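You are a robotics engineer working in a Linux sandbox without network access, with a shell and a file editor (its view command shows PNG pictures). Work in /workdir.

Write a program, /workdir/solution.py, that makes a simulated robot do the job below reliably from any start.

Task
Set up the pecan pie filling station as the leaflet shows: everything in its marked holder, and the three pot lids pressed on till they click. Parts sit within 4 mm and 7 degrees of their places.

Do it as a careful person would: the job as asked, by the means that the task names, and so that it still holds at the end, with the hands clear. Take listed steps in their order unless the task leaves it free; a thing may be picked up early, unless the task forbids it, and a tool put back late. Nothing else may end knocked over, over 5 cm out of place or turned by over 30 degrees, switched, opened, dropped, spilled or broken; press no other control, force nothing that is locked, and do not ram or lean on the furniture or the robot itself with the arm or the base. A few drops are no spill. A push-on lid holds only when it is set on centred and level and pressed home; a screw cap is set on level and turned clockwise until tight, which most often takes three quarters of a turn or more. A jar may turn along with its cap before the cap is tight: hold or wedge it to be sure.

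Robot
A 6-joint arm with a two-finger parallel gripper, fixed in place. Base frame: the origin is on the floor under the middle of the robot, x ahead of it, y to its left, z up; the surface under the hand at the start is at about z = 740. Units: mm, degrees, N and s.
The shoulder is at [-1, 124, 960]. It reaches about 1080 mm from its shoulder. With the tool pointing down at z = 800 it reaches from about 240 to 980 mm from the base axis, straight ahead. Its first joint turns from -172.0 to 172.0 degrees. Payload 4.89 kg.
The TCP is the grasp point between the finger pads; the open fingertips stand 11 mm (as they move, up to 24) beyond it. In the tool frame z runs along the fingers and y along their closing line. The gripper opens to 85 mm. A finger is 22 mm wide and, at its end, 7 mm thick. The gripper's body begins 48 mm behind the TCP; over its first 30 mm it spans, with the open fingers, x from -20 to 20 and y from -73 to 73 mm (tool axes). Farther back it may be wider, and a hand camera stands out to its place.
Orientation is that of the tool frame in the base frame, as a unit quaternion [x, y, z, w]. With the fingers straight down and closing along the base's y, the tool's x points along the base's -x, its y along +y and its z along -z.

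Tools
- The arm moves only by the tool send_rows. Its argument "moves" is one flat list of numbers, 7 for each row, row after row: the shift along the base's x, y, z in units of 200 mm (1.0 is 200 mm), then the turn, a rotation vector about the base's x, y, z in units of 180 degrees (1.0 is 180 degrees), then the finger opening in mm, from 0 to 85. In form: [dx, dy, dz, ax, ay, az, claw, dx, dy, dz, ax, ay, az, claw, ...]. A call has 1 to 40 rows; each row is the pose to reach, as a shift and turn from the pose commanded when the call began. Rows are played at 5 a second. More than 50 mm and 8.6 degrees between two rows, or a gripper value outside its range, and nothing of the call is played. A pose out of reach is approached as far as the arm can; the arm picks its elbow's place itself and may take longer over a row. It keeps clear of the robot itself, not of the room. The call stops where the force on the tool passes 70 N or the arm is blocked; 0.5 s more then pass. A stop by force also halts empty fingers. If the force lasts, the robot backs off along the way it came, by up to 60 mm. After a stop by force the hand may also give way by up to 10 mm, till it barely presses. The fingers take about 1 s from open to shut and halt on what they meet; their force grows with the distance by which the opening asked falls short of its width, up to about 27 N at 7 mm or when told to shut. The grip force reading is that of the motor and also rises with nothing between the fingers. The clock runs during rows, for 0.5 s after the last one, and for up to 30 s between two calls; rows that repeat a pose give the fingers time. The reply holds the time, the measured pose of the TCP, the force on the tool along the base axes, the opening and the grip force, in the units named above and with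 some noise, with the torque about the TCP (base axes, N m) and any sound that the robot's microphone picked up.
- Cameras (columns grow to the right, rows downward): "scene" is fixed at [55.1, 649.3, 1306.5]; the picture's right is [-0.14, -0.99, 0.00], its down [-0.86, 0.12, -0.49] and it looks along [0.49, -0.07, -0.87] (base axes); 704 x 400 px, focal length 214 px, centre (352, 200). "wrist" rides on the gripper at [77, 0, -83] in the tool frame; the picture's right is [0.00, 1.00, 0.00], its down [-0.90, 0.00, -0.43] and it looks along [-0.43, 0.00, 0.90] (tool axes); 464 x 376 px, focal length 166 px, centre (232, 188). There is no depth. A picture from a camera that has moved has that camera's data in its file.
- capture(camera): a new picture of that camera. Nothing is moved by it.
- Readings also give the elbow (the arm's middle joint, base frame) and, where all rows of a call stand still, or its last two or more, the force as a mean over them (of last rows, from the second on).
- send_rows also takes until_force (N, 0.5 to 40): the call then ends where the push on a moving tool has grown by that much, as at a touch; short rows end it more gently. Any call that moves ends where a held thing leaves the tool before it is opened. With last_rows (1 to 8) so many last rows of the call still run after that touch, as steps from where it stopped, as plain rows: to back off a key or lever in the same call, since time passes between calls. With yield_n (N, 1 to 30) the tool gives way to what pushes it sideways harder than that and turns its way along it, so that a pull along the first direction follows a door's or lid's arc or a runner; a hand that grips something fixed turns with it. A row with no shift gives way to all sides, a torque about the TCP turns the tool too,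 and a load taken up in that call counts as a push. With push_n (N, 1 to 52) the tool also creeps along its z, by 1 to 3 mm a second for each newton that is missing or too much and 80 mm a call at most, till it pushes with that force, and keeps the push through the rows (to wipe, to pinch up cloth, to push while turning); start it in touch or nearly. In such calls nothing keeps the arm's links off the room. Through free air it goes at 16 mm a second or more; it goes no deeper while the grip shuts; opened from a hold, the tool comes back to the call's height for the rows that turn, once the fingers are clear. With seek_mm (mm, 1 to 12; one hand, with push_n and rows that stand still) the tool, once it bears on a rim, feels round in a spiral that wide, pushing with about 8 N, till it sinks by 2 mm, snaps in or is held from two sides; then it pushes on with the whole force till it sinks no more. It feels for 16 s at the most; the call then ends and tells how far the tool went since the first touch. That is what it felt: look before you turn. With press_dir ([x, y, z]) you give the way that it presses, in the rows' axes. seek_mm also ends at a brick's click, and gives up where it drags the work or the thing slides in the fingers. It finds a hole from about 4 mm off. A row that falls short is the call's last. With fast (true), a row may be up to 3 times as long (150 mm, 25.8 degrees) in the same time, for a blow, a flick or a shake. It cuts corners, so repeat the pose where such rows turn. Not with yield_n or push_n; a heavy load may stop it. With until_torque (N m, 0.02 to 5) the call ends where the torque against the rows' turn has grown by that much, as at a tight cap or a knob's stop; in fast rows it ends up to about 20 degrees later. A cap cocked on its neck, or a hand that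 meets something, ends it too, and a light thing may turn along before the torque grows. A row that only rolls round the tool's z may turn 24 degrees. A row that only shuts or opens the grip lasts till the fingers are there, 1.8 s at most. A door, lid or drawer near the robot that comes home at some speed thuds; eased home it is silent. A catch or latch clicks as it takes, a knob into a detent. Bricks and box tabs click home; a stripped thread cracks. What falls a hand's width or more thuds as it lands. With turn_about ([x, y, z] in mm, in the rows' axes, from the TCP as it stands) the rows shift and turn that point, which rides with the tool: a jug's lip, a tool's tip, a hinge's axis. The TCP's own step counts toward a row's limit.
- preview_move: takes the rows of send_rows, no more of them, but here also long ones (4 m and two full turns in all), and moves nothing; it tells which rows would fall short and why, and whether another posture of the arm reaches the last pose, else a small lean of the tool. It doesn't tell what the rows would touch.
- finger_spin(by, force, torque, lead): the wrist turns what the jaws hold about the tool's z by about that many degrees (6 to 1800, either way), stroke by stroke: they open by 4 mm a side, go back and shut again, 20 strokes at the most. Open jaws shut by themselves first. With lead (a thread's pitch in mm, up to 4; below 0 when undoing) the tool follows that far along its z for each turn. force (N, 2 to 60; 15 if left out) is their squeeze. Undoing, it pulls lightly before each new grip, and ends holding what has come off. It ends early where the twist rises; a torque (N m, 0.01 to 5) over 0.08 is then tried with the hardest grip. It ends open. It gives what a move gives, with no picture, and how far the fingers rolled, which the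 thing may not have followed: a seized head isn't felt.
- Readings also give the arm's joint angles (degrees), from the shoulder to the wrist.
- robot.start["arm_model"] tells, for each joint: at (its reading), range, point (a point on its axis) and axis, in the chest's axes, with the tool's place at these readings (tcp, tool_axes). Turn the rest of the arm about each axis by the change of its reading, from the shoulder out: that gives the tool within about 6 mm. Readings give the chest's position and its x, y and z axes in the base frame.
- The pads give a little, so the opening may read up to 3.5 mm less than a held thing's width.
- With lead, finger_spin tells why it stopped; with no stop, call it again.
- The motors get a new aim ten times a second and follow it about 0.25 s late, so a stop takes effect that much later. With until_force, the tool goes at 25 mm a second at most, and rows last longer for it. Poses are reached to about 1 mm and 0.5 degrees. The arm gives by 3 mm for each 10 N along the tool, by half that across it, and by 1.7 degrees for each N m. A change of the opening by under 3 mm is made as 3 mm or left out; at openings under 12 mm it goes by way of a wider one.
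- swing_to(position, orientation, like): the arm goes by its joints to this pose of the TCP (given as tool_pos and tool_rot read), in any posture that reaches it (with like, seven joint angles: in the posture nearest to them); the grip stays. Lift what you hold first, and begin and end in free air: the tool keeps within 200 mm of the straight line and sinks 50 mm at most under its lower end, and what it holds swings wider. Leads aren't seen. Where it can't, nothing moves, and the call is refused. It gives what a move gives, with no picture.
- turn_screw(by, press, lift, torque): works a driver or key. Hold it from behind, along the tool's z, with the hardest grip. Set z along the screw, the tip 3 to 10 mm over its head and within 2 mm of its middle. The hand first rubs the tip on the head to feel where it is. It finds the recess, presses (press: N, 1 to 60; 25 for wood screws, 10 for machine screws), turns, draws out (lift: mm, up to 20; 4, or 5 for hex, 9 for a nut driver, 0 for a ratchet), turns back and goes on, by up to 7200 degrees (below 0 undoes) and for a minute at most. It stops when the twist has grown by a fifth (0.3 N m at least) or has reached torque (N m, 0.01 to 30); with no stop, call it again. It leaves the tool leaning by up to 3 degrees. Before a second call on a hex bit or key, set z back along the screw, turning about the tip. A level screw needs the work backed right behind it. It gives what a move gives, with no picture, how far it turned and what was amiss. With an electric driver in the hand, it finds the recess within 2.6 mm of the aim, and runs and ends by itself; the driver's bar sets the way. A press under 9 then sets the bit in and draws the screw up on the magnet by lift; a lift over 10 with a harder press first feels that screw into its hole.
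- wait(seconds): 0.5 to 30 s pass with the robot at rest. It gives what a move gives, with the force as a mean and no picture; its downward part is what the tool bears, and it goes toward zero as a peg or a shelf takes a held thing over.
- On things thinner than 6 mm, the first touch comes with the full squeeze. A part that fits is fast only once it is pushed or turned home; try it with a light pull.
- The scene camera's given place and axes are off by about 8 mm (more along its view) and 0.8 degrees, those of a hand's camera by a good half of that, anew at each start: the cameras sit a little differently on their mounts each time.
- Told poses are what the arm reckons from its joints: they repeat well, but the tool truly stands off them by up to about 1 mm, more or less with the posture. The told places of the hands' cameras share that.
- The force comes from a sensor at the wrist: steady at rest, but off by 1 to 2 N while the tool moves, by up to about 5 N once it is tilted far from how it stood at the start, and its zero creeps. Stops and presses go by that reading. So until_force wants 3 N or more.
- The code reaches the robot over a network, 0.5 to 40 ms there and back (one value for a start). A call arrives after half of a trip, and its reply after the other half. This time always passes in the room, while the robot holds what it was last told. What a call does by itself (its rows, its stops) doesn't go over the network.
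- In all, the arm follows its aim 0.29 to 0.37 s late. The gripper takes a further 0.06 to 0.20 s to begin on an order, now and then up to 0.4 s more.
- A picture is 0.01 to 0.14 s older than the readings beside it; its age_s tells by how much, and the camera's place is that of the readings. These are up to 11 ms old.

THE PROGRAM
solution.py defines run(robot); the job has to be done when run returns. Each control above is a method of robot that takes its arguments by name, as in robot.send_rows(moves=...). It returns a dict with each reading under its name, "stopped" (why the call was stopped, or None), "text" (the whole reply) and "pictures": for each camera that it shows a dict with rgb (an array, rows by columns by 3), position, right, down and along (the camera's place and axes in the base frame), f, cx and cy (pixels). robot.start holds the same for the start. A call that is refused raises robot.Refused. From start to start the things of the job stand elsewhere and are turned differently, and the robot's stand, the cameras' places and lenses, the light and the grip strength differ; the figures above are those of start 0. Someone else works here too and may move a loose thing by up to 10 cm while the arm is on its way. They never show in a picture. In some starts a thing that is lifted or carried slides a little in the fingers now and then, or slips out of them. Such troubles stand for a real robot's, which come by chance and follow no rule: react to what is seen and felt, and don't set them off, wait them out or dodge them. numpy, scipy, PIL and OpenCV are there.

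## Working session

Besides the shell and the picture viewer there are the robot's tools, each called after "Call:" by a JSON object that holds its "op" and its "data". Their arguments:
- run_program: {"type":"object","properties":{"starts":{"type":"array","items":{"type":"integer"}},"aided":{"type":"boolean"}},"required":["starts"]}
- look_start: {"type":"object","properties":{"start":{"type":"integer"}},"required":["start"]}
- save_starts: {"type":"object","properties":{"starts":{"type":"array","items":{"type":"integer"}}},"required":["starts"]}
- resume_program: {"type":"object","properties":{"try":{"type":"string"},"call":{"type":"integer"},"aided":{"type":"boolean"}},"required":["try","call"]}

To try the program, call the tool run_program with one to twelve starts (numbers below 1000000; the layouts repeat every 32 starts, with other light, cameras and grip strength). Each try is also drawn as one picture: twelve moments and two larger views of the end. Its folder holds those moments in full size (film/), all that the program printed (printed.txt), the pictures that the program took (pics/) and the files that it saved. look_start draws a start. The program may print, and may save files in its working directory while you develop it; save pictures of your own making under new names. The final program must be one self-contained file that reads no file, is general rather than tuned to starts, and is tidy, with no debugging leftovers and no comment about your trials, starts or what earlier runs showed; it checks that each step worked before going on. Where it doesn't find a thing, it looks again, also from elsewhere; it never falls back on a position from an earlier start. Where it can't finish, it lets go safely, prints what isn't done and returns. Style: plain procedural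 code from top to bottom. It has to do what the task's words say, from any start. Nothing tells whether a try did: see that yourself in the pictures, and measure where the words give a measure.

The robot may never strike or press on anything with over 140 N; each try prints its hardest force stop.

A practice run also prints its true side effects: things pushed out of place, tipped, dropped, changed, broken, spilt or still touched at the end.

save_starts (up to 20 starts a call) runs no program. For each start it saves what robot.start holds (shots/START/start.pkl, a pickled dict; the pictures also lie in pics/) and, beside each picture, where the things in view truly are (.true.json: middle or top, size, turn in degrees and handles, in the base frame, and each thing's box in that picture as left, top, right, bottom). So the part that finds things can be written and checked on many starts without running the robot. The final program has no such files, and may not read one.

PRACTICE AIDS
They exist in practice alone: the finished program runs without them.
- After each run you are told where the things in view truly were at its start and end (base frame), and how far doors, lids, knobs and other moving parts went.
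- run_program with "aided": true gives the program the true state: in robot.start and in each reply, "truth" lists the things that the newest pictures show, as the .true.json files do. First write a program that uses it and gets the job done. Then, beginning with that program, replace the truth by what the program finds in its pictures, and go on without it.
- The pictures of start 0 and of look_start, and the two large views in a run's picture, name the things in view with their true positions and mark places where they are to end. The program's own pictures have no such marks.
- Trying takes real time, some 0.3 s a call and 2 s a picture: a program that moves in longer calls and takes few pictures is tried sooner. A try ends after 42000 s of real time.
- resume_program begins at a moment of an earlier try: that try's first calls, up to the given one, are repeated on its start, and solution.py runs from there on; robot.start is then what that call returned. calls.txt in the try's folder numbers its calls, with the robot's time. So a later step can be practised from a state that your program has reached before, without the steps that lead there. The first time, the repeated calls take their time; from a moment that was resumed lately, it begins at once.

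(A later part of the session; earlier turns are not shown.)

View /workdir/runs/032_start1045/film.png

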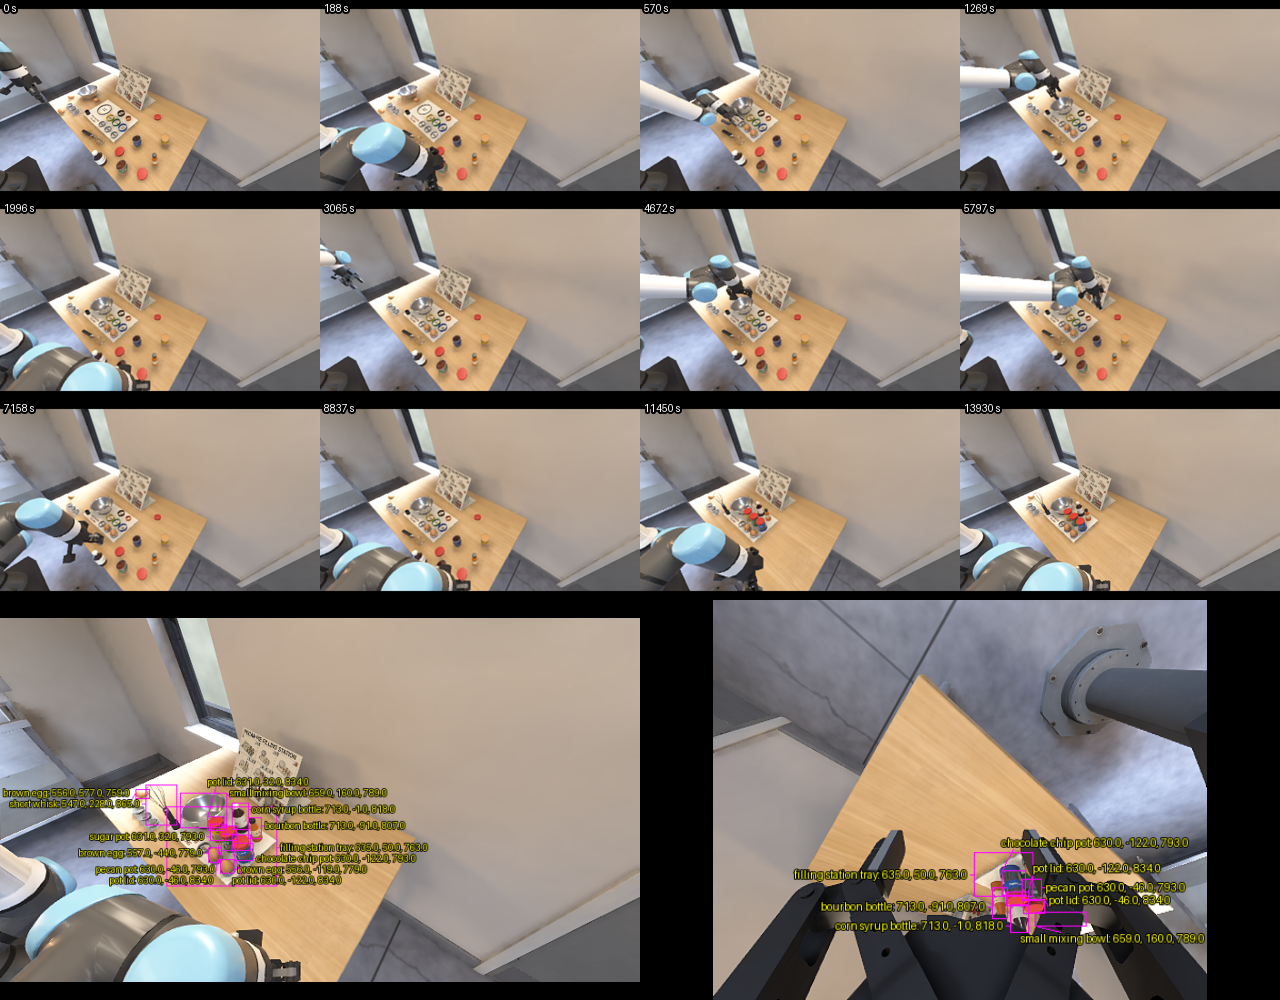

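```bash
cd /workdir; wc -l src/*.py; cat src/1_shapes.py src/2_arm.py src/3_camera.py
```

```text
  204 src/1_shapes.py
  236 src/2_arm.py
  215 src/3_camera.py
  223 src/4_find.py
  453 src/5_handle.py
  167 src/6_run.py
 1498 total
"""Sets up the pecan pie filling station: bowl, eggs, bottles, pots, lids and whisk, in the leaflet's order.

Every thing has a model. The model is found in the wrist camera's pictures by its colours, fitted there by its
edges, and used to keep the hand clear of it. Lengths are in mm, angles in degrees and forces in N.
"""
from itertools import islice, product, takewhile
from types import SimpleNamespace as Record

import cv2
import numpy as np
from scipy.ndimage import gaussian_filter1d
from scipy.spatial.transform import Rotation

TABLE = 740.0
TRAY_TOP = TABLE + 11.6
UP = np.array([0.0, 0.0, 1.0])
AXIS = np.array([60.0, 0.0, 960.0])      # where the arm's first two joints cross
CAMERA = np.array([77.0, 0.0, -83.0])    # the wrist camera in the tool's axes

state = Record()


class Trouble(Exception):
    """A step did not work out."""


# ---------------------------------------------------------------- vectors

def unit(v):
    v = np.asarray(v, float)
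    return v / (np.linalg.norm(v, axis=-1, keepdims=True) + 1e-12)


def turn(axis, angle):
    return Rotation.from_rotvec(unit(axis) * np.radians(angle)).as_matrix()


def heading(angle):
    return np.array([np.cos(np.radians(angle)), np.sin(np.radians(angle)), 0.0])


def bearing(v):
    return np.degrees(np.arctan2(v[1], v[0]))


def between(a, b):
    return np.degrees(np.arccos(np.clip(unit(a) @ unit(b), -1, 1)))


def wrap(angle):
    return (angle + 180) % 360 - 180


def swing(a, b):
    """The shortest rotation that takes direction a to direction b."""
    return turn(np.cross(a, b), between(a, b))


def axes(z, x):
    z = unit(z)
    x = unit(x - z * (z @ x))
    return np.column_stack([x, np.cross(z, x), z])


def pointing_down(yaw, pitch=0.0):
    """The tool's axes with the fingers down, or pitched away from the camera's side."""
    return turn(UP, yaw) @ turn([0, 1, 0], 180 - pitch)


# ---------------------------------------------------------------- models

def turned(rows, at=(0, 0, 0)):
    """A solid of revolution from rows of radius, height and the colour of the stretch that begins there."""
    profile = np.array([row[:2] for row in rows], float)
    size = profile.max(0)
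    mirrored = profile - [[3, 0]] * (profile[:, :1] < 0.01)
    mask = np.zeros((int(size[1] * 4) + 240, int(size[0] * 4) + 120), np.uint8)
    cv2.fillPoly(mask, [np.round((mirrored + [0, 30]) * 64).astype(np.int32)], 1, shift=4)
    field = (cv2.distanceTransform(1 - mask, cv2.DIST_L2, 5) - cv2.distanceTransform(mask, cv2.DIST_L2, 5)) / 4
    return Record(profile=profile, colours=[row[2] for row in rows[:-1]], field=field, at=np.array(at, float),
                  middle=at + UP * size[1] / 2, span=np.hypot(size[0], size[1] / 2))


def ring(at, radius, height, colour, taper=0.0, wall=3.0):
    return turned([(radius - taper, 0, None), (radius - taper + wall, 0, colour), (radius + wall, height, colour),
                   (radius, height, colour), (radius - taper, 0, None)], at)


def slab(at, size, colour, lean=0.0):
    """A box whose top face, of that colour, has its middle at the given point."""
    rot = turn([1, 0, 0], lean)
    half = np.array(size) / 2
    return Record(profile=None, colour=colour, at=np.array(at, float), half=half, rot=rot,
                  middle=at - rot[:, 2] * half[2], span=np.linalg.norm(half))


def pot(label, filling):
    return [turned([(0, 0, None), (25, 0, 'clear'), (27, 3, 'clear'), (27, 44.2, label), (27, 66.5, 'clear'),
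                    (27, 69, 'clear'), (24.3, 74, 'clear'), (24.3, 84, filling), (0, 84, None)])]


def ovoid():
    s = -np.cos(np.linspace(0, np.pi, 25))
    radius = 21.1 * np.sqrt(1 - s * s) * (1 - 0.13 * s + 0.006 * s * s)
    return [turned([(r, 28.6 * (1 + z), 'shell') for r, z in zip(radius, s)])]


HOLDERS = {'bowl': ring((-110, 22, 0), 55.7, 6, 'black'),
           'egg 1': ring((18, -80, 0), 21.35, 13.8, 'grey', wall=2.55),
           'egg 2': ring((95, -80, 0), 21.35, 13.8, 'grey', wall=2.55),
           'egg 3': ring((172, -80, 0), 21.35, 13.8, 'grey', wall=2.55),
           'syrup': ring((50, 78, 0), 25, 22, 'brown'),
           'bourbon': ring((140, 78, 0), 18, 22, 'orange'),
           'sugar': ring((18, -5, 0), 28.2, 18, 'yellow'),
           'pecans': ring((95, -5, 0), 28.2, 18, 'green'),
           'chocolate': ring((172, -5, 0), 28.2, 18, 'blue'),
           'whisk': ring((-178, -88, 0), 12, 34, 'black')}

MODELS = {
    'tray': [slab((0, 0, 0), (418, 234, 12), 'white')] + list(HOLDERS.values()),
    'leaflet': [slab((0, -23, 131.5), (423, 296, 40), 'paper', lean=60.3), slab((0, 10, 12), (423, 180, 12), None)],
    'flat': [slab((0, 0, 3), (195, 60, 3), 'pulp')] + [ring((x, 0, 3), 21.5, 16, 'pulp', 5) for x in (-65, 0, 65)],
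    'bowl': [turned([(0, 0, None), (43, 0, 'mirror'), (57, 10, 'mirror'), (67, 25, 'mirror'), (75, 45, 'mirror'),
                     (82, 70, 'mirror'), (89.3, 75.3, 'mirror'), (83, 75.5, 'steel'), (0, 75.5, None)])],
    'egg': ovoid(),
    'cup': [HOLDERS['egg 1']],
    'syrup': [turned([(0, 0, None), (21.6, 0, 'syrup'), (24.1, 2, 'syrup'), (24.1, 29.3, 'cream'), (24.1, 87, 'syrup'),
                      (18.3, 95, 'syrup'), (10.2, 109, 'syrup'), (10.2, 121, None), (12.2, 121, 'cap'),
                      (12.2, 135, 'cap'), (0, 135, None)])],
    'bourbon': [turned([(0, 0, None), (14.7, 0, 'amber'), (16.8, 2, 'amber'), (16.8, 29.4, 'cream'),
                        (16.8, 64.6, 'amber'), (12.9, 78, 'amber'), (11.6, 82, 'amber'), (11.6, 98.7, 'black'),
                        (11.6, 111.5, 'black'), (0, 111.5, None)])],
    'sugar': pot('yellow', 'sugar'),
    'pecans': pot('green', 'pecans'),
    'chocolate': pot('blue', 'chocolate'),
    'lid': [turned([(0, 0, None), (28.7, 0, 'red'), (28.7, 14, 'red'), (0, 14, None)])],
    'whisk': [turned([(0, 0, None), (8.4, 0, 'black'), (10.6, 3, 'black'), (10.6, 93, 'collar'),
                      (10, 107.4, 'collar'), (7.2, 110.4, None), (0, 110.4, None)]),
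              turned([(0, 0, None), (5.5, 0, 'wire'), (15, 39, 'wire'), (26, 84, 'wire'), (20, 106, 'wire'),
                      (0, 116, None)], (0, 0, 111))]}

FIXTURES = ('tray', 'leaflet', 'flat')
POTS = ('sugar', 'pecans', 'chocolate')


def new_thing(kind, pos, rot):
    return Record(kind=kind, pos=np.array(pos, float), rot=np.array(rot, float), place=None, measured=False)


def part_distance(part, points):
    """How far points in the thing's own axes lie outside one of its parts."""
    if part.profile is None:
        beyond = np.abs((points - part.middle) @ part.rot) - part.half
        return np.linalg.norm(np.maximum(beyond, 0), axis=1) + np.minimum(beyond.max(1), 0)
    points = points - part.at
    row, column = (points[:, 2] + 30) * 4, np.hypot(points[:, 0], points[:, 1]) * 4
    i = np.clip(row + 0.5, 0, part.field.shape[0] - 1).astype(int)
    j = np.minimum(column + 0.5, part.field.shape[1] - 1).astype(int)
    return part.field[i, j] + np.maximum(np.hypot(row - i, column - j) - 1, 0) / 4


def distance(points, things, limit):
    """How far each point lies from the nearest of the things, up to a limit."""
    flat = points.reshape(-1, 3)
    result = np.full(len(flat), float(limit))
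    if not len(flat):
        return result.reshape(points.shape[:-1])
    low, high, square = flat.min(0), flat.max(0), (flat * flat).sum(1)
    for thing in things:
        for part in MODELS[thing.kind]:
            middle, span = thing.pos + thing.rot @ part.middle, part.span + limit
            if np.linalg.norm(middle - np.clip(middle, low, high)) < span:
                near = np.flatnonzero(square - 2 * flat @ middle < span * span - middle @ middle)
                result[near] = np.minimum(result[near], part_distance(part, (flat[near] - thing.pos) @ thing.rot))
    return result.reshape(points.shape[:-1])


def on_profile(part, t, angle):
    """Points of a solid of revolution; t counts along the rows of its profile."""
    rows = np.arange(len(part.profile))
    r, z = np.interp(t, rows, part.profile[:, 0]), np.interp(t, rows, part.profile[:, 1])
    return part.at + np.column_stack([r * np.cos(angle), r * np.sin(angle), z])


def skin(thing, step=6.0):
    """Points all over a round thing."""
    points = []
    for part in MODELS[thing.kind]:
        lengths = np.r_[0, np.cumsum(np.hypot(*np.diff(part.profile, axis=0).T))]
        rows = np.arange(len(lengths))
        t = np.r_[rows, np.interp(np.arange(0, lengths[-1], step * 1.5), lengths, rows)]
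        count = int(part.profile[:, 0].max() * 6.3 / step / 4 + 1) * 4
        points.append(on_profile(part, np.repeat(t, count), np.tile(np.arange(count) * 2 * np.pi / count, len(t))))
    return thing.pos + np.vstack(points) @ thing.rot.T


def middle_of(thing):
    return thing.pos + thing.rot @ MODELS[thing.kind][0].middle


def tilt_of(thing):
    return between(thing.rot[:, 2], UP)


# ---------------------------------------------------------------- the hand and the arm

def fingertip(opening):
    """How far the fingertips stand beyond the TCP."""
    return np.interp(opening, [0, 30, 43, 55, 70, 85], [24.2, 23.5, 22.2, 20.2, 16.5, 11])


def hand_boxes(opening):
    """The hand as boxes in the tool's axes: lower corner, upper corner and the room that each one wants."""
    tip, y = fingertip(opening), opening / 2
    finger = [((-11, y, tip - 12), (11, y + 7.5, tip), 1.5), ((-11, y, tip - 38), (11, y + 12, tip - 12), 2.5),
              ((-14, y, tip - 48), (14, y + 20, tip - 38), 4), ((-20, y - 6, -55), (20, y + 31, tip - 48), 5),
              ((-20, 30, -100), (20, max(y + 31, 62), -55), 5)]
    other = [((a[0], -b[1], a[2]), (b[0], -a[1], b[2]), room) for a, b, room in finger]
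    return finger + other + [((-20, -42, -80), (20, 42, -48), 4), ((-36, -42, -200), (36, 42, -80), 6),
                             ((-56, -17, -122), (-32, 17, -85), 6), ((36, -10, -130), (66, 10, -105), 6),
                             ((63, -15, -118), (99, 15, -85), 6)]


def hand_points(opening):
    """Points on the hand's faces in the tool's axes, and the room that each one wants."""
    opening = round(opening)
    if opening not in state.hands:
        points, rooms = [], []
        for low, high, room in hand_boxes(opening):
            lines = [np.linspace(a, b, int((b - a) / (3.5 * room)) + 2) for a, b in zip(low, high)]
            grid = np.stack(np.meshgrid(*lines), -1).reshape(-1, 3)
            grid = grid[(np.isclose(grid, low) | np.isclose(grid, high)).any(1)]
            points.append(grid)
            rooms.append(np.full(len(grid), room))
        state.hands[opening] = np.vstack(points), np.concatenate(rooms)
    return state.hands[opening]


def posture(pos, rot):
    """The last joint's angle, the nearness to the arm's limits and points along the arm; None if out of reach."""
    tool = rot[:, 2]
    wrist = pos - 242 * tool - AXIS
    if np.hypot(*wrist[:2]) < 230:
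        return None
    out = heading(bearing(wrist) - np.degrees(np.arcsin(133.3 / np.hypot(*wrist[:2]))))
    side = np.array([-out[1], out[0], 0])
    droop = np.arctan2(-tool @ out, -tool[2])
    link = np.cos(droop) * out - np.sin(droop) * UP
    knuckle = wrist - 99.7 * link
    x, z = knuckle @ out, knuckle[2]
    if x < 168 or np.hypot(x, z) > 812 or abs(tool @ side) > 0.92:
        return None
    bend = np.arccos((x * x + z * z - 425 ** 2 - 392.2 ** 2) / (2 * 425 * 392.2))
    lift = np.arctan2(x, z) - np.arctan2(392.2 * np.sin(bend), 425 + 392.2 * np.cos(bend))
    roll = np.degrees(np.arctan2(rot[:, 0] @ np.cross(link, tool), rot[:, 0] @ -link))
    if abs(roll) > 170 or np.degrees(lift) < -13 or not -60 < np.degrees(lift + bend - droop) < 265:
        return None
    elbow, end = 425 * (np.sin(lift) * out + np.cos(lift) * UP), x * out + z * UP
    points = [*np.linspace(elbow, end, 6), (end + knuckle) / 2, knuckle, knuckle + 20 * side, wrist, wrist + 50 * tool]
    strain = max(abs(roll) - 120, 210 - x, 400 * (abs(tool @ side) - 0.75), 0) / 6
    return Record(roll=roll, strain=strain, points=AXIS + points)


def clearance(poses, opening, things, load=None, limit=25.0):
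    """For each pose, the room to spare round the arm, the hand and its load (points in the tool's axes)."""
    arms = [posture(*pose) for pose in poses]
    result = np.full(len(poses), -999.0)
    able = [i for i, arm in enumerate(arms) if arm]
    if able:
        points, rooms = hand_points(opening)
        if load is not None:
            points, rooms = np.vstack([points, load]), np.r_[rooms, np.zeros(len(load))]
        hand = np.array([poses[i][0] + points @ poses[i][1].T for i in able])
        arm = np.array([arms[i].points for i in able])
        gaps = np.minimum(distance(hand, things, limit + 6) - rooms, 8 * (hand[..., 2] - TABLE - rooms + 0.5))
        arm_gaps = np.minimum(distance(arm, things, limit + 70), arm[..., 2] - TABLE) - 70
        result[able] = np.minimum(np.minimum(gaps.min(1), arm_gaps.min(1)), limit)
    return result


def yaw_of(rot):
    return bearing(-(swing(rot[:, 2], -UP) @ rot)[:, 0])


def line(start, end, step=45.0, angle=7.5, curved=False):
    """Poses from one pose to another, straight or curving round the robot, in steps of at most that size."""
    (p0, r0), (p1, r1) = start, end
    yaw, roll = yaw_of(r0), wrap(yaw_of(r1) - yaw_of(r0))
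    sweep = wrap(bearing(p1 - AXIS) - bearing(p0 - AXIS)) * curved
    count = int(max(np.linalg.norm(p1 - p0) / step, max(abs(roll), between(r0[:, 2], r1[:, 2])) / angle)) + 1
    while True:
        poses = [(AXIS + turn(UP, sweep * f) @ ((p0 - AXIS) * (1 - f) + turn(UP, -sweep) @ (p1 - AXIS) * f),
                  swing(-UP, r0[:, 2] * (1 - f) + r1[:, 2] * f) @ pointing_down(yaw + roll * f))
                 for f in np.arange(count + 1) / count]
        if all(np.linalg.norm(a[0] - b[0]) <= step and np.trace(a[1].T @ b[1]) >= 1 + 2 * np.cos(np.radians(angle))
               for a, b in zip(poses, poses[1:])):
            return poses[1:]
        count += count // 5 + 1


def note(reply):
    """Keeps the readings of a reply; a held thing goes along with the tool."""
    state.reply = reply
    heard = [row for row in reply['text'].split('\n') if row.startswith('heard')]
    state.clicks += any('snap' in row or 'click' in row for row in heard)
    state.tool = np.array(reply['tool_pos'], float), Rotation.from_quat(reply['tool_rot']).as_matrix()
    if state.held:
        pos, rot = state.tool
        state.held.pos, state.held.rot = pos + rot @ state.in_hand[0], rot @ state.in_hand[1]


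def rows_for(poses):
    """The rows for these poses; the turns count on past half a turn."""
    pos, rot = state.aim
    rows, last = [], np.zeros(3)
    for p, r in poses:
        spin = Rotation.from_matrix(r @ rot.T).as_rotvec() / np.pi
        last = spin if np.linalg.norm(spin - last) < 1 else spin - 2 * unit(spin)
        rows += [*(p - pos) / 200, *last, state.opening]
< truncated lines 328-372 >
...):
    return [thing for thing in state.things if not any(thing is one for one in but)]


def load_points():
    return (skin(state.held) - state.tool[0]) @ state.tool[1] if state.held else None


def lifted(pose, height):
    """A pose raised to a height, and drawn in or out as far as the arm needs for that."""
    pos, rot = pose
    out = heading(bearing(pos - AXIS))
    for by in (0, -20, 20, -45, 45, -80, 80, -130, 130):
        above = np.r_[pos[:2], height] + by * out
        if posture(above, rot) and posture(above + 0.3 * by * out, rot):
            return above, rot
    return pose


def detours(start, goal):
    """Yields the corners of ways between two poses: direct, or up, across and down, lowest first."""
    yield [start, goal]
    yaw = yaw_of(start[1]) + wrap(yaw_of(goal[1]) - yaw_of(start[1])) / 2
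    for extra in (0, 20, 40, 60, 90, 120, 160, 200, 250, 300):
        height = max(start[0][2], goal[0][2]) + extra
        first, last = lifted(start, height), lifted(goal, height)
        yield [start, first, last, goal]
        middle = ((first[0] + last[0]) / 2 - AXIS)[:2]
        middle = np.r_[AXIS[:2] + unit(middle) * np.clip(np.hypot(*middle), 480, 760), height]
        for half_turn in (0, 180):
            yield [start, first, (middle, pointing_down(yaw + half_turn)), last, goal]


def through(corners, step, angle):
    return [pose for a, b in zip(corners, corners[1:]) if not (np.allclose(a[0], b[0]) and np.allclose(a[1], b[1]))
            for pose in line(a, b, step, angle, curved=True)] or corners[-1:]


def within_reach(poses):
    """Asks the robot whether its arm can follow these poses."""
    sparse = poses[::-(len(poses) // 40 + 1)][::-1]
    return 'fall short' not in state.robot.preview_move(moves=rows_for(sparse))['text']


def route(goal):
    """The lowest way to a pose that keeps well clear of everything, or else the clearest; None if there is none."""
    things, load, opening = others(state.held), load_points(), state.reply['opening']
    ends = [state.aim, goal]
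    end_gaps = clearance(ends, opening, things, load)
    best, best_gap = None, -3.0
    for corners in detours(*ends):
        rows = through(corners, 35 if state.held else 46, 8.2)
        arms = [posture(*pose) for pose in rows]
        if not all(arms) or any(abs(a.roll - b.roll) > 40 for a, b in zip(arms, arms[1:])):
            continue
        poses = through(corners, 14, 6)
        wanted = np.full(len(poses), 20.0)
        for end, gap in zip(ends, end_gaps):
            away = np.array([np.hypot(*(p - end[0])[:2]) + 1.5 * between(r[:, 0], end[1][:, 0]) for p, r in poses])
            wanted = np.minimum(wanted, np.clip(gap, -6, 3) - 1 + away / 3)
        gaps = clearance(poses, opening, things, load)
        gap = (gaps - wanted)[gaps > -999].min(initial=0)
        if gap > best_gap and within_reach(rows):
            best, best_gap = rows, gap
            if gap >= 0:
                break
    return best


def travel(goal):
    poses = route(goal)
    if poses is None:
        state.shunned.append(goal)
        raise Trouble('there is no clear way for the arm')
    move(poses)


# ---------------------------------------------------------------- the wrist camera

def take_view():
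    picture = state.robot.capture(camera='wrist')['pictures']['wrist']
    return new_view(picture, state.tool, state.reply['opening'])


def new_view(picture, tool, opening):
    """A picture with its camera's data, its colours for finding edges, and its tints against the table's wood."""
    rgb = picture['rgb'].astype(np.float32)
    logs = np.log(cv2.GaussianBlur(rgb, (0, 0), 0.6) + 12)
    tints = np.dstack([logs.mean(2), logs[..., 0] - logs[..., 1], logs[..., 2] - logs[..., 1]])
    wood = (np.abs(tints - [5.1, 0.2, -0.33]) < [0.6, 0.13, 0.2]).all(2)
    if wood.mean() > 0.03:
        state.wood = np.median(tints[wood], axis=0)
    frame = np.column_stack([picture[name] for name in ('right', 'down', 'along')])
    return Record(lab=cv2.cvtColor(rgb / 255, cv2.COLOR_RGB2Lab) * np.float32([0.45, 1, 1]),
                  tints=(tints - state.wood).astype(np.float32), maps={}, tool=tool, opening=opening,
                  pos=np.array(picture['position'], float), rot=Rotation.from_matrix(frame).as_matrix(),
                  f=picture['f'], centre=np.array([picture['cx'], picture['cy']]) - 0.5)


def camera(view):
    """Where the camera truly was: its told pose, corrected by the fitted mount."""
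    return (view.pos + view.rot @ state.mount[:3],
            view.rot @ Rotation.from_rotvec(np.radians(state.mount[3:])).as_matrix())


def project(view, points):
    eye, rot = camera(view)
    seen = (points - eye) @ rot
    return seen[..., :2] / np.maximum(seen[..., 2:], 0.01) * view.f + view.centre


def pixels(image, places):
    """The image's values at these places, which may lie between pixels; nothing outside it."""
    places = np.clip(places, -9, 9999).astype(np.float32)
    return cv2.remap(image, places[..., 0], places[..., 1], cv2.INTER_LINEAR)


def behind_hand(view, points, margin):
    pos, rot = view.tool
    eye = (camera(view)[0] - pos) @ rot
    rays = (points - pos) @ rot - eye
    hidden = np.zeros(len(points), bool)
    for low, high, _ in hand_boxes(view.opening)[:-2]:
        a, b = (np.array(low) - margin - eye) / (rays + 1e-9), (np.array(high) + margin - eye) / (rays + 1e-9)
        hidden |= np.maximum(np.minimum(a, b).max(1), 0) < np.minimum(np.maximum(a, b).min(1), 1)
    return hidden


def in_sight(view, points, thing, itself=None):
    """Which points of a thing the camera sees: in the picture, and behind neither the hand nor any thing."""
    places = project(view, points)
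    seen = (places > 4).all(1) & (places < 2 * view.centre - 4).all(1) & ~behind_hand(view, points, 1.5)
    steps = np.r_[np.arange(1.5, 40, 1.5), np.arange(40, 200, 6)]
    rays = camera(view)[0] - points[seen]
    steps = np.minimum(steps, np.linalg.norm(rays, axis=1)[:, None])
    along = points[seen, None] + steps[..., None] * unit(rays)[:, None]
    rest = [one for one in others(thing, itself) if one is not state.held or np.allclose(view.tool[0], state.tool[0])]
    seen[seen] = (distance(along, [thing], 1).min(1) > -0.7) & (distance(along[:, 3:], rest, 1).min(1) > 0)
    return seen


def viewpoints(target, reach, yaw, slope, aside):
    """Poses that show a point so far aside of the picture's middle, the nearest to the wanted yaw and slope first."""
    options = []
    for swerve, steep, farther in product(range(-180, 180, 10 if reach < 100 else 20), (25, 35, 45, 55, 65, 77, 88),
                                          (1.0, 1.2, 1.6, 2.0)):
        rot = pointing_down(yaw + swerve, 64.5 + aside - steep)
        eye = target + reach * farther * (UP * np.sin(np.radians(steep))
                                          - heading(yaw + swerve) * np.cos(np.radians(steep)))
        cost = abs(swerve) / 30 + abs(steep - slope) / 10 + 5 * (farther - 1)
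        options.append((cost, eye - rot @ CAMERA, rot))
    return [option[1:] for option in sorted(options, key=lambda option: option[0])]


def look(target, reach, yaw, slope, lowest=TABLE + 40, subject=None, taken=()):
    """Takes a picture of a point from about that distance, direction and slope.

    Nothing may stand before the subject, and the direction is none of those of the views taken."""
    opening, room, aside = (20, 7, 22) if reach < 100 else (85, 16, 12.5)
    poses = [pose for pose in viewpoints(target, reach, yaw, slope, aside) if lowest < pose[0][2] < 1160
             and all(abs(pose[1][:, 1] @ view.tool[1][:, 1]) < 0.85 for view in taken)]
    if subject:
        eyes = np.array([pos + rot @ CAMERA for pos, rot in poses])
        sights = np.linspace(target + 30 * unit(eyes - target), eyes, 16)
        poses = [pose for pose, gap in zip(poses, distance(sights, others(subject), 20).min(0)) if gap > 10]
    if opening < state.opening:
        set_fingers(opening)
    for first in range(0, len(poses), 20):
        batch = poses[first:first + 20]
        for pose, gap in zip(batch, clearance(batch, opening, others())):
            way = route(pose) if gap > room else None
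            if way:
                move(way)
                set_fingers(opening)
                return take_view()
    raise Trouble('there is no place to look from')


# ---------------------------------------------------------------- fitting a model to the edges in pictures

FAINT = {None: 0.0, 'wire': 0.0, 'clear': 0.3, 'sugar': 0.3, 'pecans': 0.3, 'chocolate': 0.3}
ANY_WAY = [4, 4, 3, 8, 8, 8]


def slab_outline(part, eye, step):
    """Rows of a point, the edge's direction and its weight, along the top face's sides that turn from the eye."""
    rows = []
    for across, along in ((0, 1), (1, 0)):
        for side in (-1, 1):
            middle, way = part.at + side * part.half[across] * part.rot[:, across], part.rot[:, along]
            if part.colour and side * unit(eye - middle) @ part.rot[:, across] < 0.1:
                end = part.half[along] - 5
                rows += [np.r_[middle + by * way, way, 1] for by in np.arange(-end, end, 2 * step)]
    return rows


def round_outline(part, eye, step):
    """Such rows for a round part: where its surface turns from the eye, and where it changes colour."""
    eye = eye - part.at
    away, side = np.hypot(*eye[:2]) + 1e-6, np.arctan2(eye[1], eye[0])
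    r, z = part.profile.T
    dr, dz = np.diff(r), np.diff(z)
    offset = r[:-1] * dz + dr * (eye[2] - z[:-1])
    weights = [FAINT.get(colour, 1.0) for colour in part.colours]
    rows = []
    for i, colour in enumerate(part.colours):
        if weights[i] and abs(offset[i]) < abs(dz[i]) * away:
            count = int(np.hypot(dr[i], dz[i]) / step) + 1
            angles = side + np.repeat([-1, 1], count) * np.arccos(offset[i] / dz[i] / away)
            points = on_profile(part, i + np.tile(np.arange(count) + 0.5, 2) / count, angles)
            ways = unit(np.column_stack([dr[i] * np.cos(angles), dr[i] * np.sin(angles), np.full(2 * count, dz[i])]))
            rows.append(np.column_stack([points, ways, np.full(2 * count, weights[i])]))
        if r[i] > 1 and max(weights[i - 1], weights[i]):
            angles = np.arange(0, 2 * np.pi, step / r[i])
            before, after = (dz[k] * away * np.cos(angles) > offset[k] for k in (i - 1, i))
            angles = side + angles[(before != after) | (before & (colour != part.colours[i - 1]))]
            rows.append(np.column_stack([on_profile(part, np.full(len(angles), i), angles), -np.sin(angles),
                                         np.cos(angles), 0 * angles, 0 * angles + max(weights[i - 1], weights[i])]))
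    return rows


def outline(thing, view, itself=None):
    """The points where a thing should show an edge, the edges' normals in the picture, and their weights."""
    eye = (camera(view)[0] - thing.pos) @ thing.rot
    rows = [np.zeros((0, 7))]
    for part in MODELS[thing.kind]:
        step = 2 * np.linalg.norm(eye - part.middle) / view.f
        rows += (slab_outline if part.profile is None else round_outline)(part, eye, step)
    rows = np.vstack(rows)
    sideways = np.linalg.norm(np.cross(rows[:, 3:6], unit(rows[:, :3] - eye)), axis=1)
    points = thing.pos + rows[:, :3] @ thing.rot.T
    keep = in_sight(view, points, thing, itself) & (sideways > 0.2)
    points, ways = points[keep], rows[keep, 3:6] @ thing.rot.T
    normals = unit(project(view, points + 0.1 * ways) - project(view, points)) @ [[0, 1], [-1, 0]]
    return points, normals, (rows[:, 6] * sideways)[keep]


def edge_offsets(view, places, normals, width):
    """How far along each normal the strongest edge lies, and whether there is one."""
    steps = np.arange(-width - 1, width + 1.01, 0.25)
    across = places[:, None] + steps[:, None] * normals[:, None]
    values = sum(pixels(view.lab, across + k * (normals @ [[0, 1], [-1, 0]])[:, None]) for k in (-1, 0, 1)) / 3
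    strength = 4 * np.linalg.norm(gaussian_filter1d(values, 2.2, axis=1, order=1), axis=2)
    peaks = (strength[:, 4:-4] >= strength[:, 3:-5]) & (strength[:, 4:-4] > strength[:, 5:-3])
    merit = peaks * strength[:, 4:-4] * (1 - 0.5 * (steps[4:-4] / width) ** 2)
    rows, best = np.arange(len(places)), merit.argmax(1) + 4
    a, b, c = (strength[rows, best + k] for k in (-1, 0, 1))
    return steps[best] + np.clip((a - c) / (2 * (a - 2 * b + c) - 1e-9), -1, 1) / 4, merit.max(1) > 1.3


def fit(thing, views, freedom, widths=(4, 2.5, 1.5, 1.5), frame=np.eye(3), pivot=None, mount=(0, 0), itself=None):
    """Moves a thing, and if asked the camera's mount, till its outline lies on the edges in the views.

    Freedom is how far it may be expected to shift along and turn about the frame's axes. Returns the share of the
    outline that found an edge, the length of outline in sight, and the mean error in pixels."""
    spread = np.r_[freedom, np.repeat(mount, 3)].astype(float)
    gone = np.zeros(12)
    for width in widths:
        centre = middle_of(thing) if pivot is None else pivot
        slopes, offsets, weights, total = [np.zeros((0, 12))], [[]], [[]], 1e-6
        for view in views:
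            points, normals, weight = outline(thing, view, itself)
            if len(points) < 6:
                continue
            places = project(view, points)
            offset, found = edge_offsets(view, places, normals, width)
            eye, rot = camera(view)
            pull = np.column_stack([normals * view.f, -(normals * (places - view.centre)).sum(1)]) @ rot.T
            depth = (points - eye) @ rot[:, 2]
            coarse = np.maximum(1, 0.8 * view.f / depth)
            pull /= (depth * coarse)[:, None]
            slopes.append(np.hstack([pull @ frame, np.radians(np.cross(points - centre, pull)) @ frame,
                                     -pull @ view.rot, -np.radians(np.cross(points - eye, pull)) @ rot]))
            offsets.append(offset / coarse)
            weights.append(weight * found)
            total += weight.sum()
        slopes, offsets, weights = np.vstack(slopes) * spread, np.concatenate(offsets), np.concatenate(weights)
        change = np.zeros(12)
        for scale in (width, width / 2, width / 3, width / 4, width / 4):
            trust = weights / (1 + ((offsets - slopes @ change) / scale) ** 2)
            stiffness = slopes.T @ (slopes * trust[:, None]) + np.eye(12)
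            change = np.linalg.solve(stiffness, slopes.T @ (trust * offsets) - gone)
        gone += change
        left = np.abs(offsets - slopes @ change)
        share, error = weights[left < 0.7].sum() / total, weights @ np.minimum(left, 0.7) / (weights.sum() + 1e-6)
        change *= spread
        spin = Rotation.from_rotvec(frame @ np.radians(change[3:6])).as_matrix()
        thing.pos, thing.rot = centre + spin @ (thing.pos - centre) + frame @ change[:3], spin @ thing.rot
        state.mount = state.mount + change[6:]
    return share, total, error
```

```bash
cd /workdir; cat src/4_find.py
```

```text
# ---------------------------------------------------------------- finding a model by its colours

# Log brightness, red against green and blue against green, each relative to the wood; then how far they may stray.
COLOURS = {'wood': (0.0, 0.0, 0.0, 0.55, 0.07, 0.12), 'plain': (0.05, -0.01, 0.0, 0.5, 0.08, 0.1),
           'white': (0.3, -0.16, 0.22, 0.35, 0.08, 0.11),
           'paper': (0.1, -0.13, 0.19, 0.35, 0.07, 0.09), 'pulp': (-0.08, -0.125, 0.19, 0.35, 0.06, 0.08),
           'steel': (-0.1, -0.17, 0.28, 0.6, 0.07, 0.09), 'wire': (-0.15, -0.05, 0.08, 0.5, 0.08, 0.12),
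           'collar': (-0.2, -0.12, 0.2, 0.55, 0.09, 0.13),
           'grey': (-0.45, -0.15, 0.25, 0.4, 0.07, 0.1), 'black': (-1.05, -0.11, 0.22, 0.65, 0.11, 0.14),
           'red': (-0.3, 0.62, 0.17, 0.5, 0.28, 0.18), 'orange': (-0.65, 0.34, -0.15, 0.45, 0.16, 0.22),
           'yellow': (-0.5, 0.07, -0.7, 0.5, 0.15, 0.4), 'green': (-0.7, -0.42, -0.07, 0.5, 0.22, 0.22),
           'blue': (-0.7, -0.33, 0.58, 0.5, 0.19, 0.22), 'brown': (-1.0, 0.0, 0.15, 0.5, 0.1, 0.12),
           'shell': (-0.15, 0.16, -0.12, 0.45, 0.09, 0.14), 'amber': (-0.55, 0.33, -0.33, 0.5, 0.16, 0.22),
           'syrup': (-1.0, 0.07, 0.04, 0.5, 0.13, 0.2), 'cream': (0.0, -0.02, 0.04, 0.35, 0.11, 0.17),
           'cap': (0.3, -0.16, 0.22, 0.35, 0.09, 0.12), 'sugar': (0.0, 0.05, -0.12, 0.25, 0.07, 0.1),
           'pecans': (-0.7, 0.3, 0.0, 0.45, 0.17, 0.18), 'chocolate': (-0.95, 0.07, 0.18, 0.5, 0.13, 0.15)}
SUNLIT = {'wood': [(0.27, -0.1, 0.05, 0.2, 0.1, 0.12), (0.45, -0.19, 0.22, 0.12, 0.08, 0.15)],
          'shell': [(0.12, 0.09, -0.1, 0.15, 0.07, 0.12)], 'red': [(0.0, 0.36, 0.22, 0.3, 0.17, 0.13)]}

# For each kind: its telling colour, the step of the search, and the tilts at which it can rest.
SEARCH = {'tray': ('white', 14, (0,)), 'leaflet': ('paper', 20, (0,)), 'flat': ('pulp', 10, (0,)),
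          'bowl': ('steel', 12, (0,)), 'egg': ('shell', 8, (98, 0)), 'whisk': ('black', 7, (86,)),
          'syrup': ('cap', 7, (0, 90)), 'bourbon': ('black', 7, (0, 90)), 'lid': ('red', 8, (0,)),
          'sugar': ('yellow', 8, (0, 90)), 'pecans': ('green', 8, (0, 90)), 'chocolate': ('blue', 8, (0, 90))}


def colour_map(view, colour):
    """How much each pixel looks like a colour, and beside that whether the hand leaves it free."""
    if not view.maps:
        eye, rot = camera(view)
        height, width = view.tints.shape[:2]
        grid = np.stack(np.meshgrid(np.arange(1.5, width, 4), np.arange(1.5, height, 4)), -1)
        rays = np.dstack([(grid - view.centre) / view.f, np.ones(grid.shape[:2])]).reshape(-1, 3) @ rot.T
        free = ~behind_hand(view, eye + 400 * rays, 3).reshape(grid.shape[:2])
        view.maps['free'] = cv2.resize(np.float32(free), (width, height))
    if colour not in view.maps:
        shades = np.float32([COLOURS[colour]] + SUNLIT.get(colour, []))
        stray = np.min([(((view.tints - shade[:3]) / shade[3:]) ** 2).sum(2) for shade in shades], axis=0)
        view.maps[colour] = np.uint8(255 * np.dstack([view.maps['free'] / (1 + stray ** 2), view.maps['free']]))
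    return view.maps[colour]


def patches(thing):
    """For each colour, points of a thing that have it, with their normals; 'wood' is the table round it."""
    found, fixture = {}, thing.kind in FIXTURES
    for part in MODELS[thing.kind]:
        if part.profile is None:
            if not part.colour:
                continue
            grid = np.array([(x, y, 0) for x in (-0.94, -0.5, 0, 0.5, 0.94) for y in (-0.9, -0.3, 0.3, 0.9)])
            points = part.at + grid * part.half @ part.rot.T
            found.setdefault(part.colour, []).append(np.hstack([points, np.tile(part.rot[:, 2], (len(grid), 1))]))
            continue
        for i, (colour, (dr, dz)) in enumerate(zip(part.colours, np.diff(part.profile, axis=0))):
            if colour in COLOURS and np.hypot(dr, dz) > (2 if thing.kind == 'egg' else 3.5):
                count = 6 if fixture else {'egg': 4, 'bowl': 24}.get(thing.kind, 12)
                angles = 2 * np.pi * (np.arange(count) + i / 2) / count
                normals = unit(np.column_stack([dz * np.cos(angles), dz * np.sin(angles), np.full(count, -dr)]))
                inset = min(0.3, 4 / np.hypot(dr, dz))
                points = on_profile(part, i + np.resize([inset, 1 - inset, inset, 0.5], count), angles)
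                found.setdefault(colour, []).append(np.hstack([points, normals]))
    found = {colour: np.vstack(rows) for colour, rows in found.items()}
    found = {colour: (thing.pos + rows[:, :3] @ thing.rot.T, rows[:, 3:] @ thing.rot.T)
             for colour, rows in found.items()}
    body = np.vstack([points for points, _ in found.values()]) if fixture else skin(thing)
    low, high = body.min(0) - (26 if fixture else 14), body.max(0) + (26 if fixture else 14)
    ways = np.array([heading(angle) for angle in range(0, 360, 15 if fixture else 30)])
    edge = np.clip(1.6 * ways, -1, 1) if fixture or tilt_of(thing) > 1 else ways
    hiding = min(1, (body[:, 2].max() - TABLE) / 80) ** 2
    found['wood'] = (low + high + edge * (high - low)) / 2 * [1, 1, 0] + TABLE * UP, unit(UP + hiding * ways)
    return {colour: (points[normals[:, 2] > -0.4], normals[normals[:, 2] > -0.4])
            for colour, (points, normals) in found.items()}


def colour_share(colour, points, normals, views):
    """For each row of points, how much of what the views see of them has the colour."""
    sums = np.tile([0.002, 0.03], (len(points), 1)) * points.shape[1]
    for view in views:
        facing = np.einsum('ijk,ijk->ij', normals, unit(camera(view)[0] - points))
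        values = pixels(colour_map(view, colour), project(view, points))
        sums += np.einsum('ij,ijk->ik', np.maximum(facing - 0.1, 0) / 255, values)
    return sums[:, 0] / sums[:, 1]


def colour_scores(groups, spots, views):
    """How well the views bear out the patches when they are put at each spot (x, y, yaw)."""
    if not 0 < len(spots) <= 2000:
        return np.hstack([[]] + [colour_scores(groups, spots[i:i + 2000], views) for i in range(0, len(spots), 2000)])
    cos, sin = np.cos(np.radians(spots[:, 2:])), np.sin(np.radians(spots[:, 2:]))
    shares = {}
    for colour, pair in groups.items():
        points, normals = (np.dstack([cos * v[:, 0] - sin * v[:, 1], sin * v[:, 0] + cos * v[:, 1], 0 * cos + v[:, 2]])
                           for v in pair)
        points[..., :2] += spots[:, None, :2]
        shares[colour] = colour_share(colour, points, normals, views)
    wood = 0.25 + 0.75 * shares.pop('wood', 1.0)
    return wood * np.exp(np.log(0.03 + np.array(list(shares.values()))).mean(0))


def find_table(views):
    """The outline of the table top, from where the views show wood at its height."""
    lines = np.arange(-1300.0, 1300, 10)
    grid = np.stack(np.meshgrid(lines, lines, [TABLE]), -1)
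    wood = np.array([colour_share('plain', row, 0 * row + UP, views) for row in grid]) > 0.4
    wood = cv2.morphologyEx(np.uint8(wood), cv2.MORPH_OPEN, np.ones((3, 3)))
    _, labels, sizes, _ = cv2.connectedComponentsWithStats(cv2.dilate(wood, np.ones((7, 7))))
    if len(sizes) < 2:
        return None
    top = (labels == 1 + sizes[1:, 4].argmax()) & (wood > 0)
    corners = cv2.boxPoints(cv2.minAreaRect(np.float32(grid[top][:, 0, :2])))
    corners = cv2.convexHull(corners)[:, 0].astype(float)
    for _, i in product(range(40), range(len(corners))):
        # Sunlight bleaches the wood, so each side moves on out as long as such wood lies beyond it.
        side = corners[[i - 1, i]] + 10 * unit(corners[i - 1] - corners[i - 2])
        strip = np.c_[np.linspace(*side, 60), np.full(60, TABLE)][None]
        if colour_share('wood', strip, 0 * strip + UP, views)[0] > 0.4:
            corners[[i - 1, i]] = side
    return corners


def inside_table(points):
    """How far points lie within the table's outline."""
    sides = unit(np.roll(state.table, -1, axis=0) - state.table)
    offsets = points[..., None, :2] - state.table
    return (sides[:, 0] * offsets[..., 1] - sides[:, 1] * offsets[..., 0]).min(-1)


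def on_table(points):
    """How likely it is that a thing rests at these points, going by the table's edge."""
    return np.clip(0.65 + inside_table(points) / 60, 0, 1)


def guesses(kind, tilt, floor, views, around, radius):
    """Yields poses of a kind that rests at this tilt and height, the likeliest by colour first, with their scores."""
    key, step, _ = SEARCH[kind]
    model = new_thing(kind, UP * floor, turn([0, 1, 0], tilt))
    if kind not in FIXTURES:
        model.pos[2] += floor - skin(model)[:, 2].min()
    symmetric = tilt == 0 and kind not in FIXTURES
    model.pos[:2] -= patches(model)[key][0].mean(0)[:2] * (not symmetric)
    groups = patches(model)
    rough = {colour: groups[colour] for colour in (key, 'wood')} if kind in FIXTURES else groups

    lines = np.arange(-radius, radius + 1, step)
    spots = np.stack(np.meshgrid(around[0] + lines, around[1] + lines, [0]), -1).reshape(-1, 3)
    spots = spots[(np.hypot(*(spots[:, :2] - around[:2]).T) <= radius) & (inside_table(spots) > -25)]
    spots = spots[distance(spots + (floor + 6) * UP, [one for one in state.things if one.kind != 'flat'], 1) > 0]
    core = np.array([heading(angle) for angle in range(0, 360, 90)]) * (30 if kind in FIXTURES else step)
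    core = {key: groups[key] if symmetric else (core + groups[key][0][:, 2].mean() * UP, 0 * core + UP)}
    spots = spots[colour_scores(core, spots, views) > 0.13]
    spots = np.vstack([spots + [0, 0, yaw] for yaw in range(0, 360, 360 if symmetric else 45 if kind == 'egg' else 15)])
    scores = colour_scores(rough, spots, views) * on_table(spots)

    fine = np.stack(np.meshgrid(range(-2, 3), range(-2, 3), [0] if symmetric else range(-2, 3)), -1).reshape(-1, 3)
    rounds = [(rough, 0.4, 4), (groups, 0.35, 1.5), (groups, 0.12, 0.6)]
    while scores.max(initial=0) > 0.1:
        spot, score = spots[scores.argmax()], scores.max()
        alike = (np.abs(wrap(spots[:, 2] - spot[2])) < 100) | (kind in ('egg', 'flat'))
        scores[(np.hypot(*(spots - spot)[:, :2].T) < 4 * step) & alike] = 0
        for used, along, round_ in rounds:
            near = spot + fine * [along * step, along * step, round_]
            spot = near[colour_scores(used, near, views).argmax()]
        spin = turn(UP, spot[2])
        yield score, new_thing(kind, spin @ model.pos + [spot[0], spot[1], 0], spin @ model.rot)


def best_fit(thing, trials, views, freedom, widths):
    """Fits a thing from several starting poses and keeps the best."""
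    results = [fit(trial, views, freedom, widths, itself=thing) for trial in trials]
    best = np.argmax([share - error for share, _, error in results])
    thing.pos, thing.rot = trials[best].pos, trials[best].rot
    return results[best]


def settle(thing, views, widths=(4, 3, 2, 1.5, 1.5)):
    """Fits a thing that rests on the table; an egg may stand in the flat or lie and point any way."""
    yaw, middle = bearing(thing.rot[:, 2]), middle_of(thing)
    if thing.kind == 'egg':
        standing = [(0, 0), (0, 180)] if middle[2] > TABLE + 25 else []
        rots = [turn(UP, yaw + angle) @ turn([0, 1, 0], tilt)
                for angle, tilt in [(angle, 98) for angle in range(0, 360, 60)] + standing]
        trials = [new_thing('egg', middle - rot @ MODELS['egg'][0].middle, rot) for rot in rots]
        return best_fit(thing, trials, views, [4, 4, 2.5, 12, 12, 20], widths)
    result = fit(thing, views, [5, 5, 0, 0, 0, 5 if tilt_of(thing) > 1 or thing.kind in FIXTURES else 0], widths)
    if tilt_of(thing) < 45 or result[0] < 0.4:
        return result
    trials = [new_thing(thing.kind, thing.pos + slide * heading(yaw), thing.rot) for slide in range(-18, 19, 6)]
    return best_fit(thing, trials, views, [5, 5, 1, 1, 1, 5], widths)


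def search(kind, views, around, radius, count=1, fallen=False):
    """Up to so many things of a kind that the views show and that are not known yet, the surest first."""
    tilts = SEARCH[kind][2] if fallen or kind == 'egg' else SEARCH[kind][2][:1]
    floors = (TRAY_TOP,) if kind == 'tray' else (TABLE, TRAY_TOP + 6) if fallen else (TABLE,)
    found, rated = [], []
    for tilt, floor in product(tilts, floors):
        floor += 3.5 * (kind == 'egg' and tilt == 0)
        for score, thing in islice(guesses(kind, tilt, floor, views, around, radius), 60):
            if len(found) == count and found[-1].merit > 1.1 * score:
                break
            if overlaps(thing, state.things):
                continue
            share, length, error = settle(thing, views)
            if floor > TRAY_TOP and kind != 'egg':
                share, length, error = fit(thing, views, [5, 5, 5, 8, 8, 8])
            colour = colour_scores(patches(thing), np.zeros((1, 3)), views)[0]
            thing.merit = colour ** 0.5 * share * (1.2 - error) * min(1, length / 30) * on_table(middle_of(thing))
            rated.append(thing)
            found = []
            for one in sorted(rated, key=lambda one: -one.merit):
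                if one.merit > 0.15 and len(found) < count and not overlaps(one, state.things + found):
                    found.append(one)
    return found


def overlaps(thing, things):
    """Whether a thing would lie deep inside any of these."""
    if thing.kind in FIXTURES:
        points = patches(thing)[SEARCH[thing.kind][0]][0]
        return distance(points, [one for one in things if one.kind in FIXTURES], 20).min() < 8
    return distance(np.vstack([skin(thing), middle_of(thing)]), things, 1).min() < -7
```

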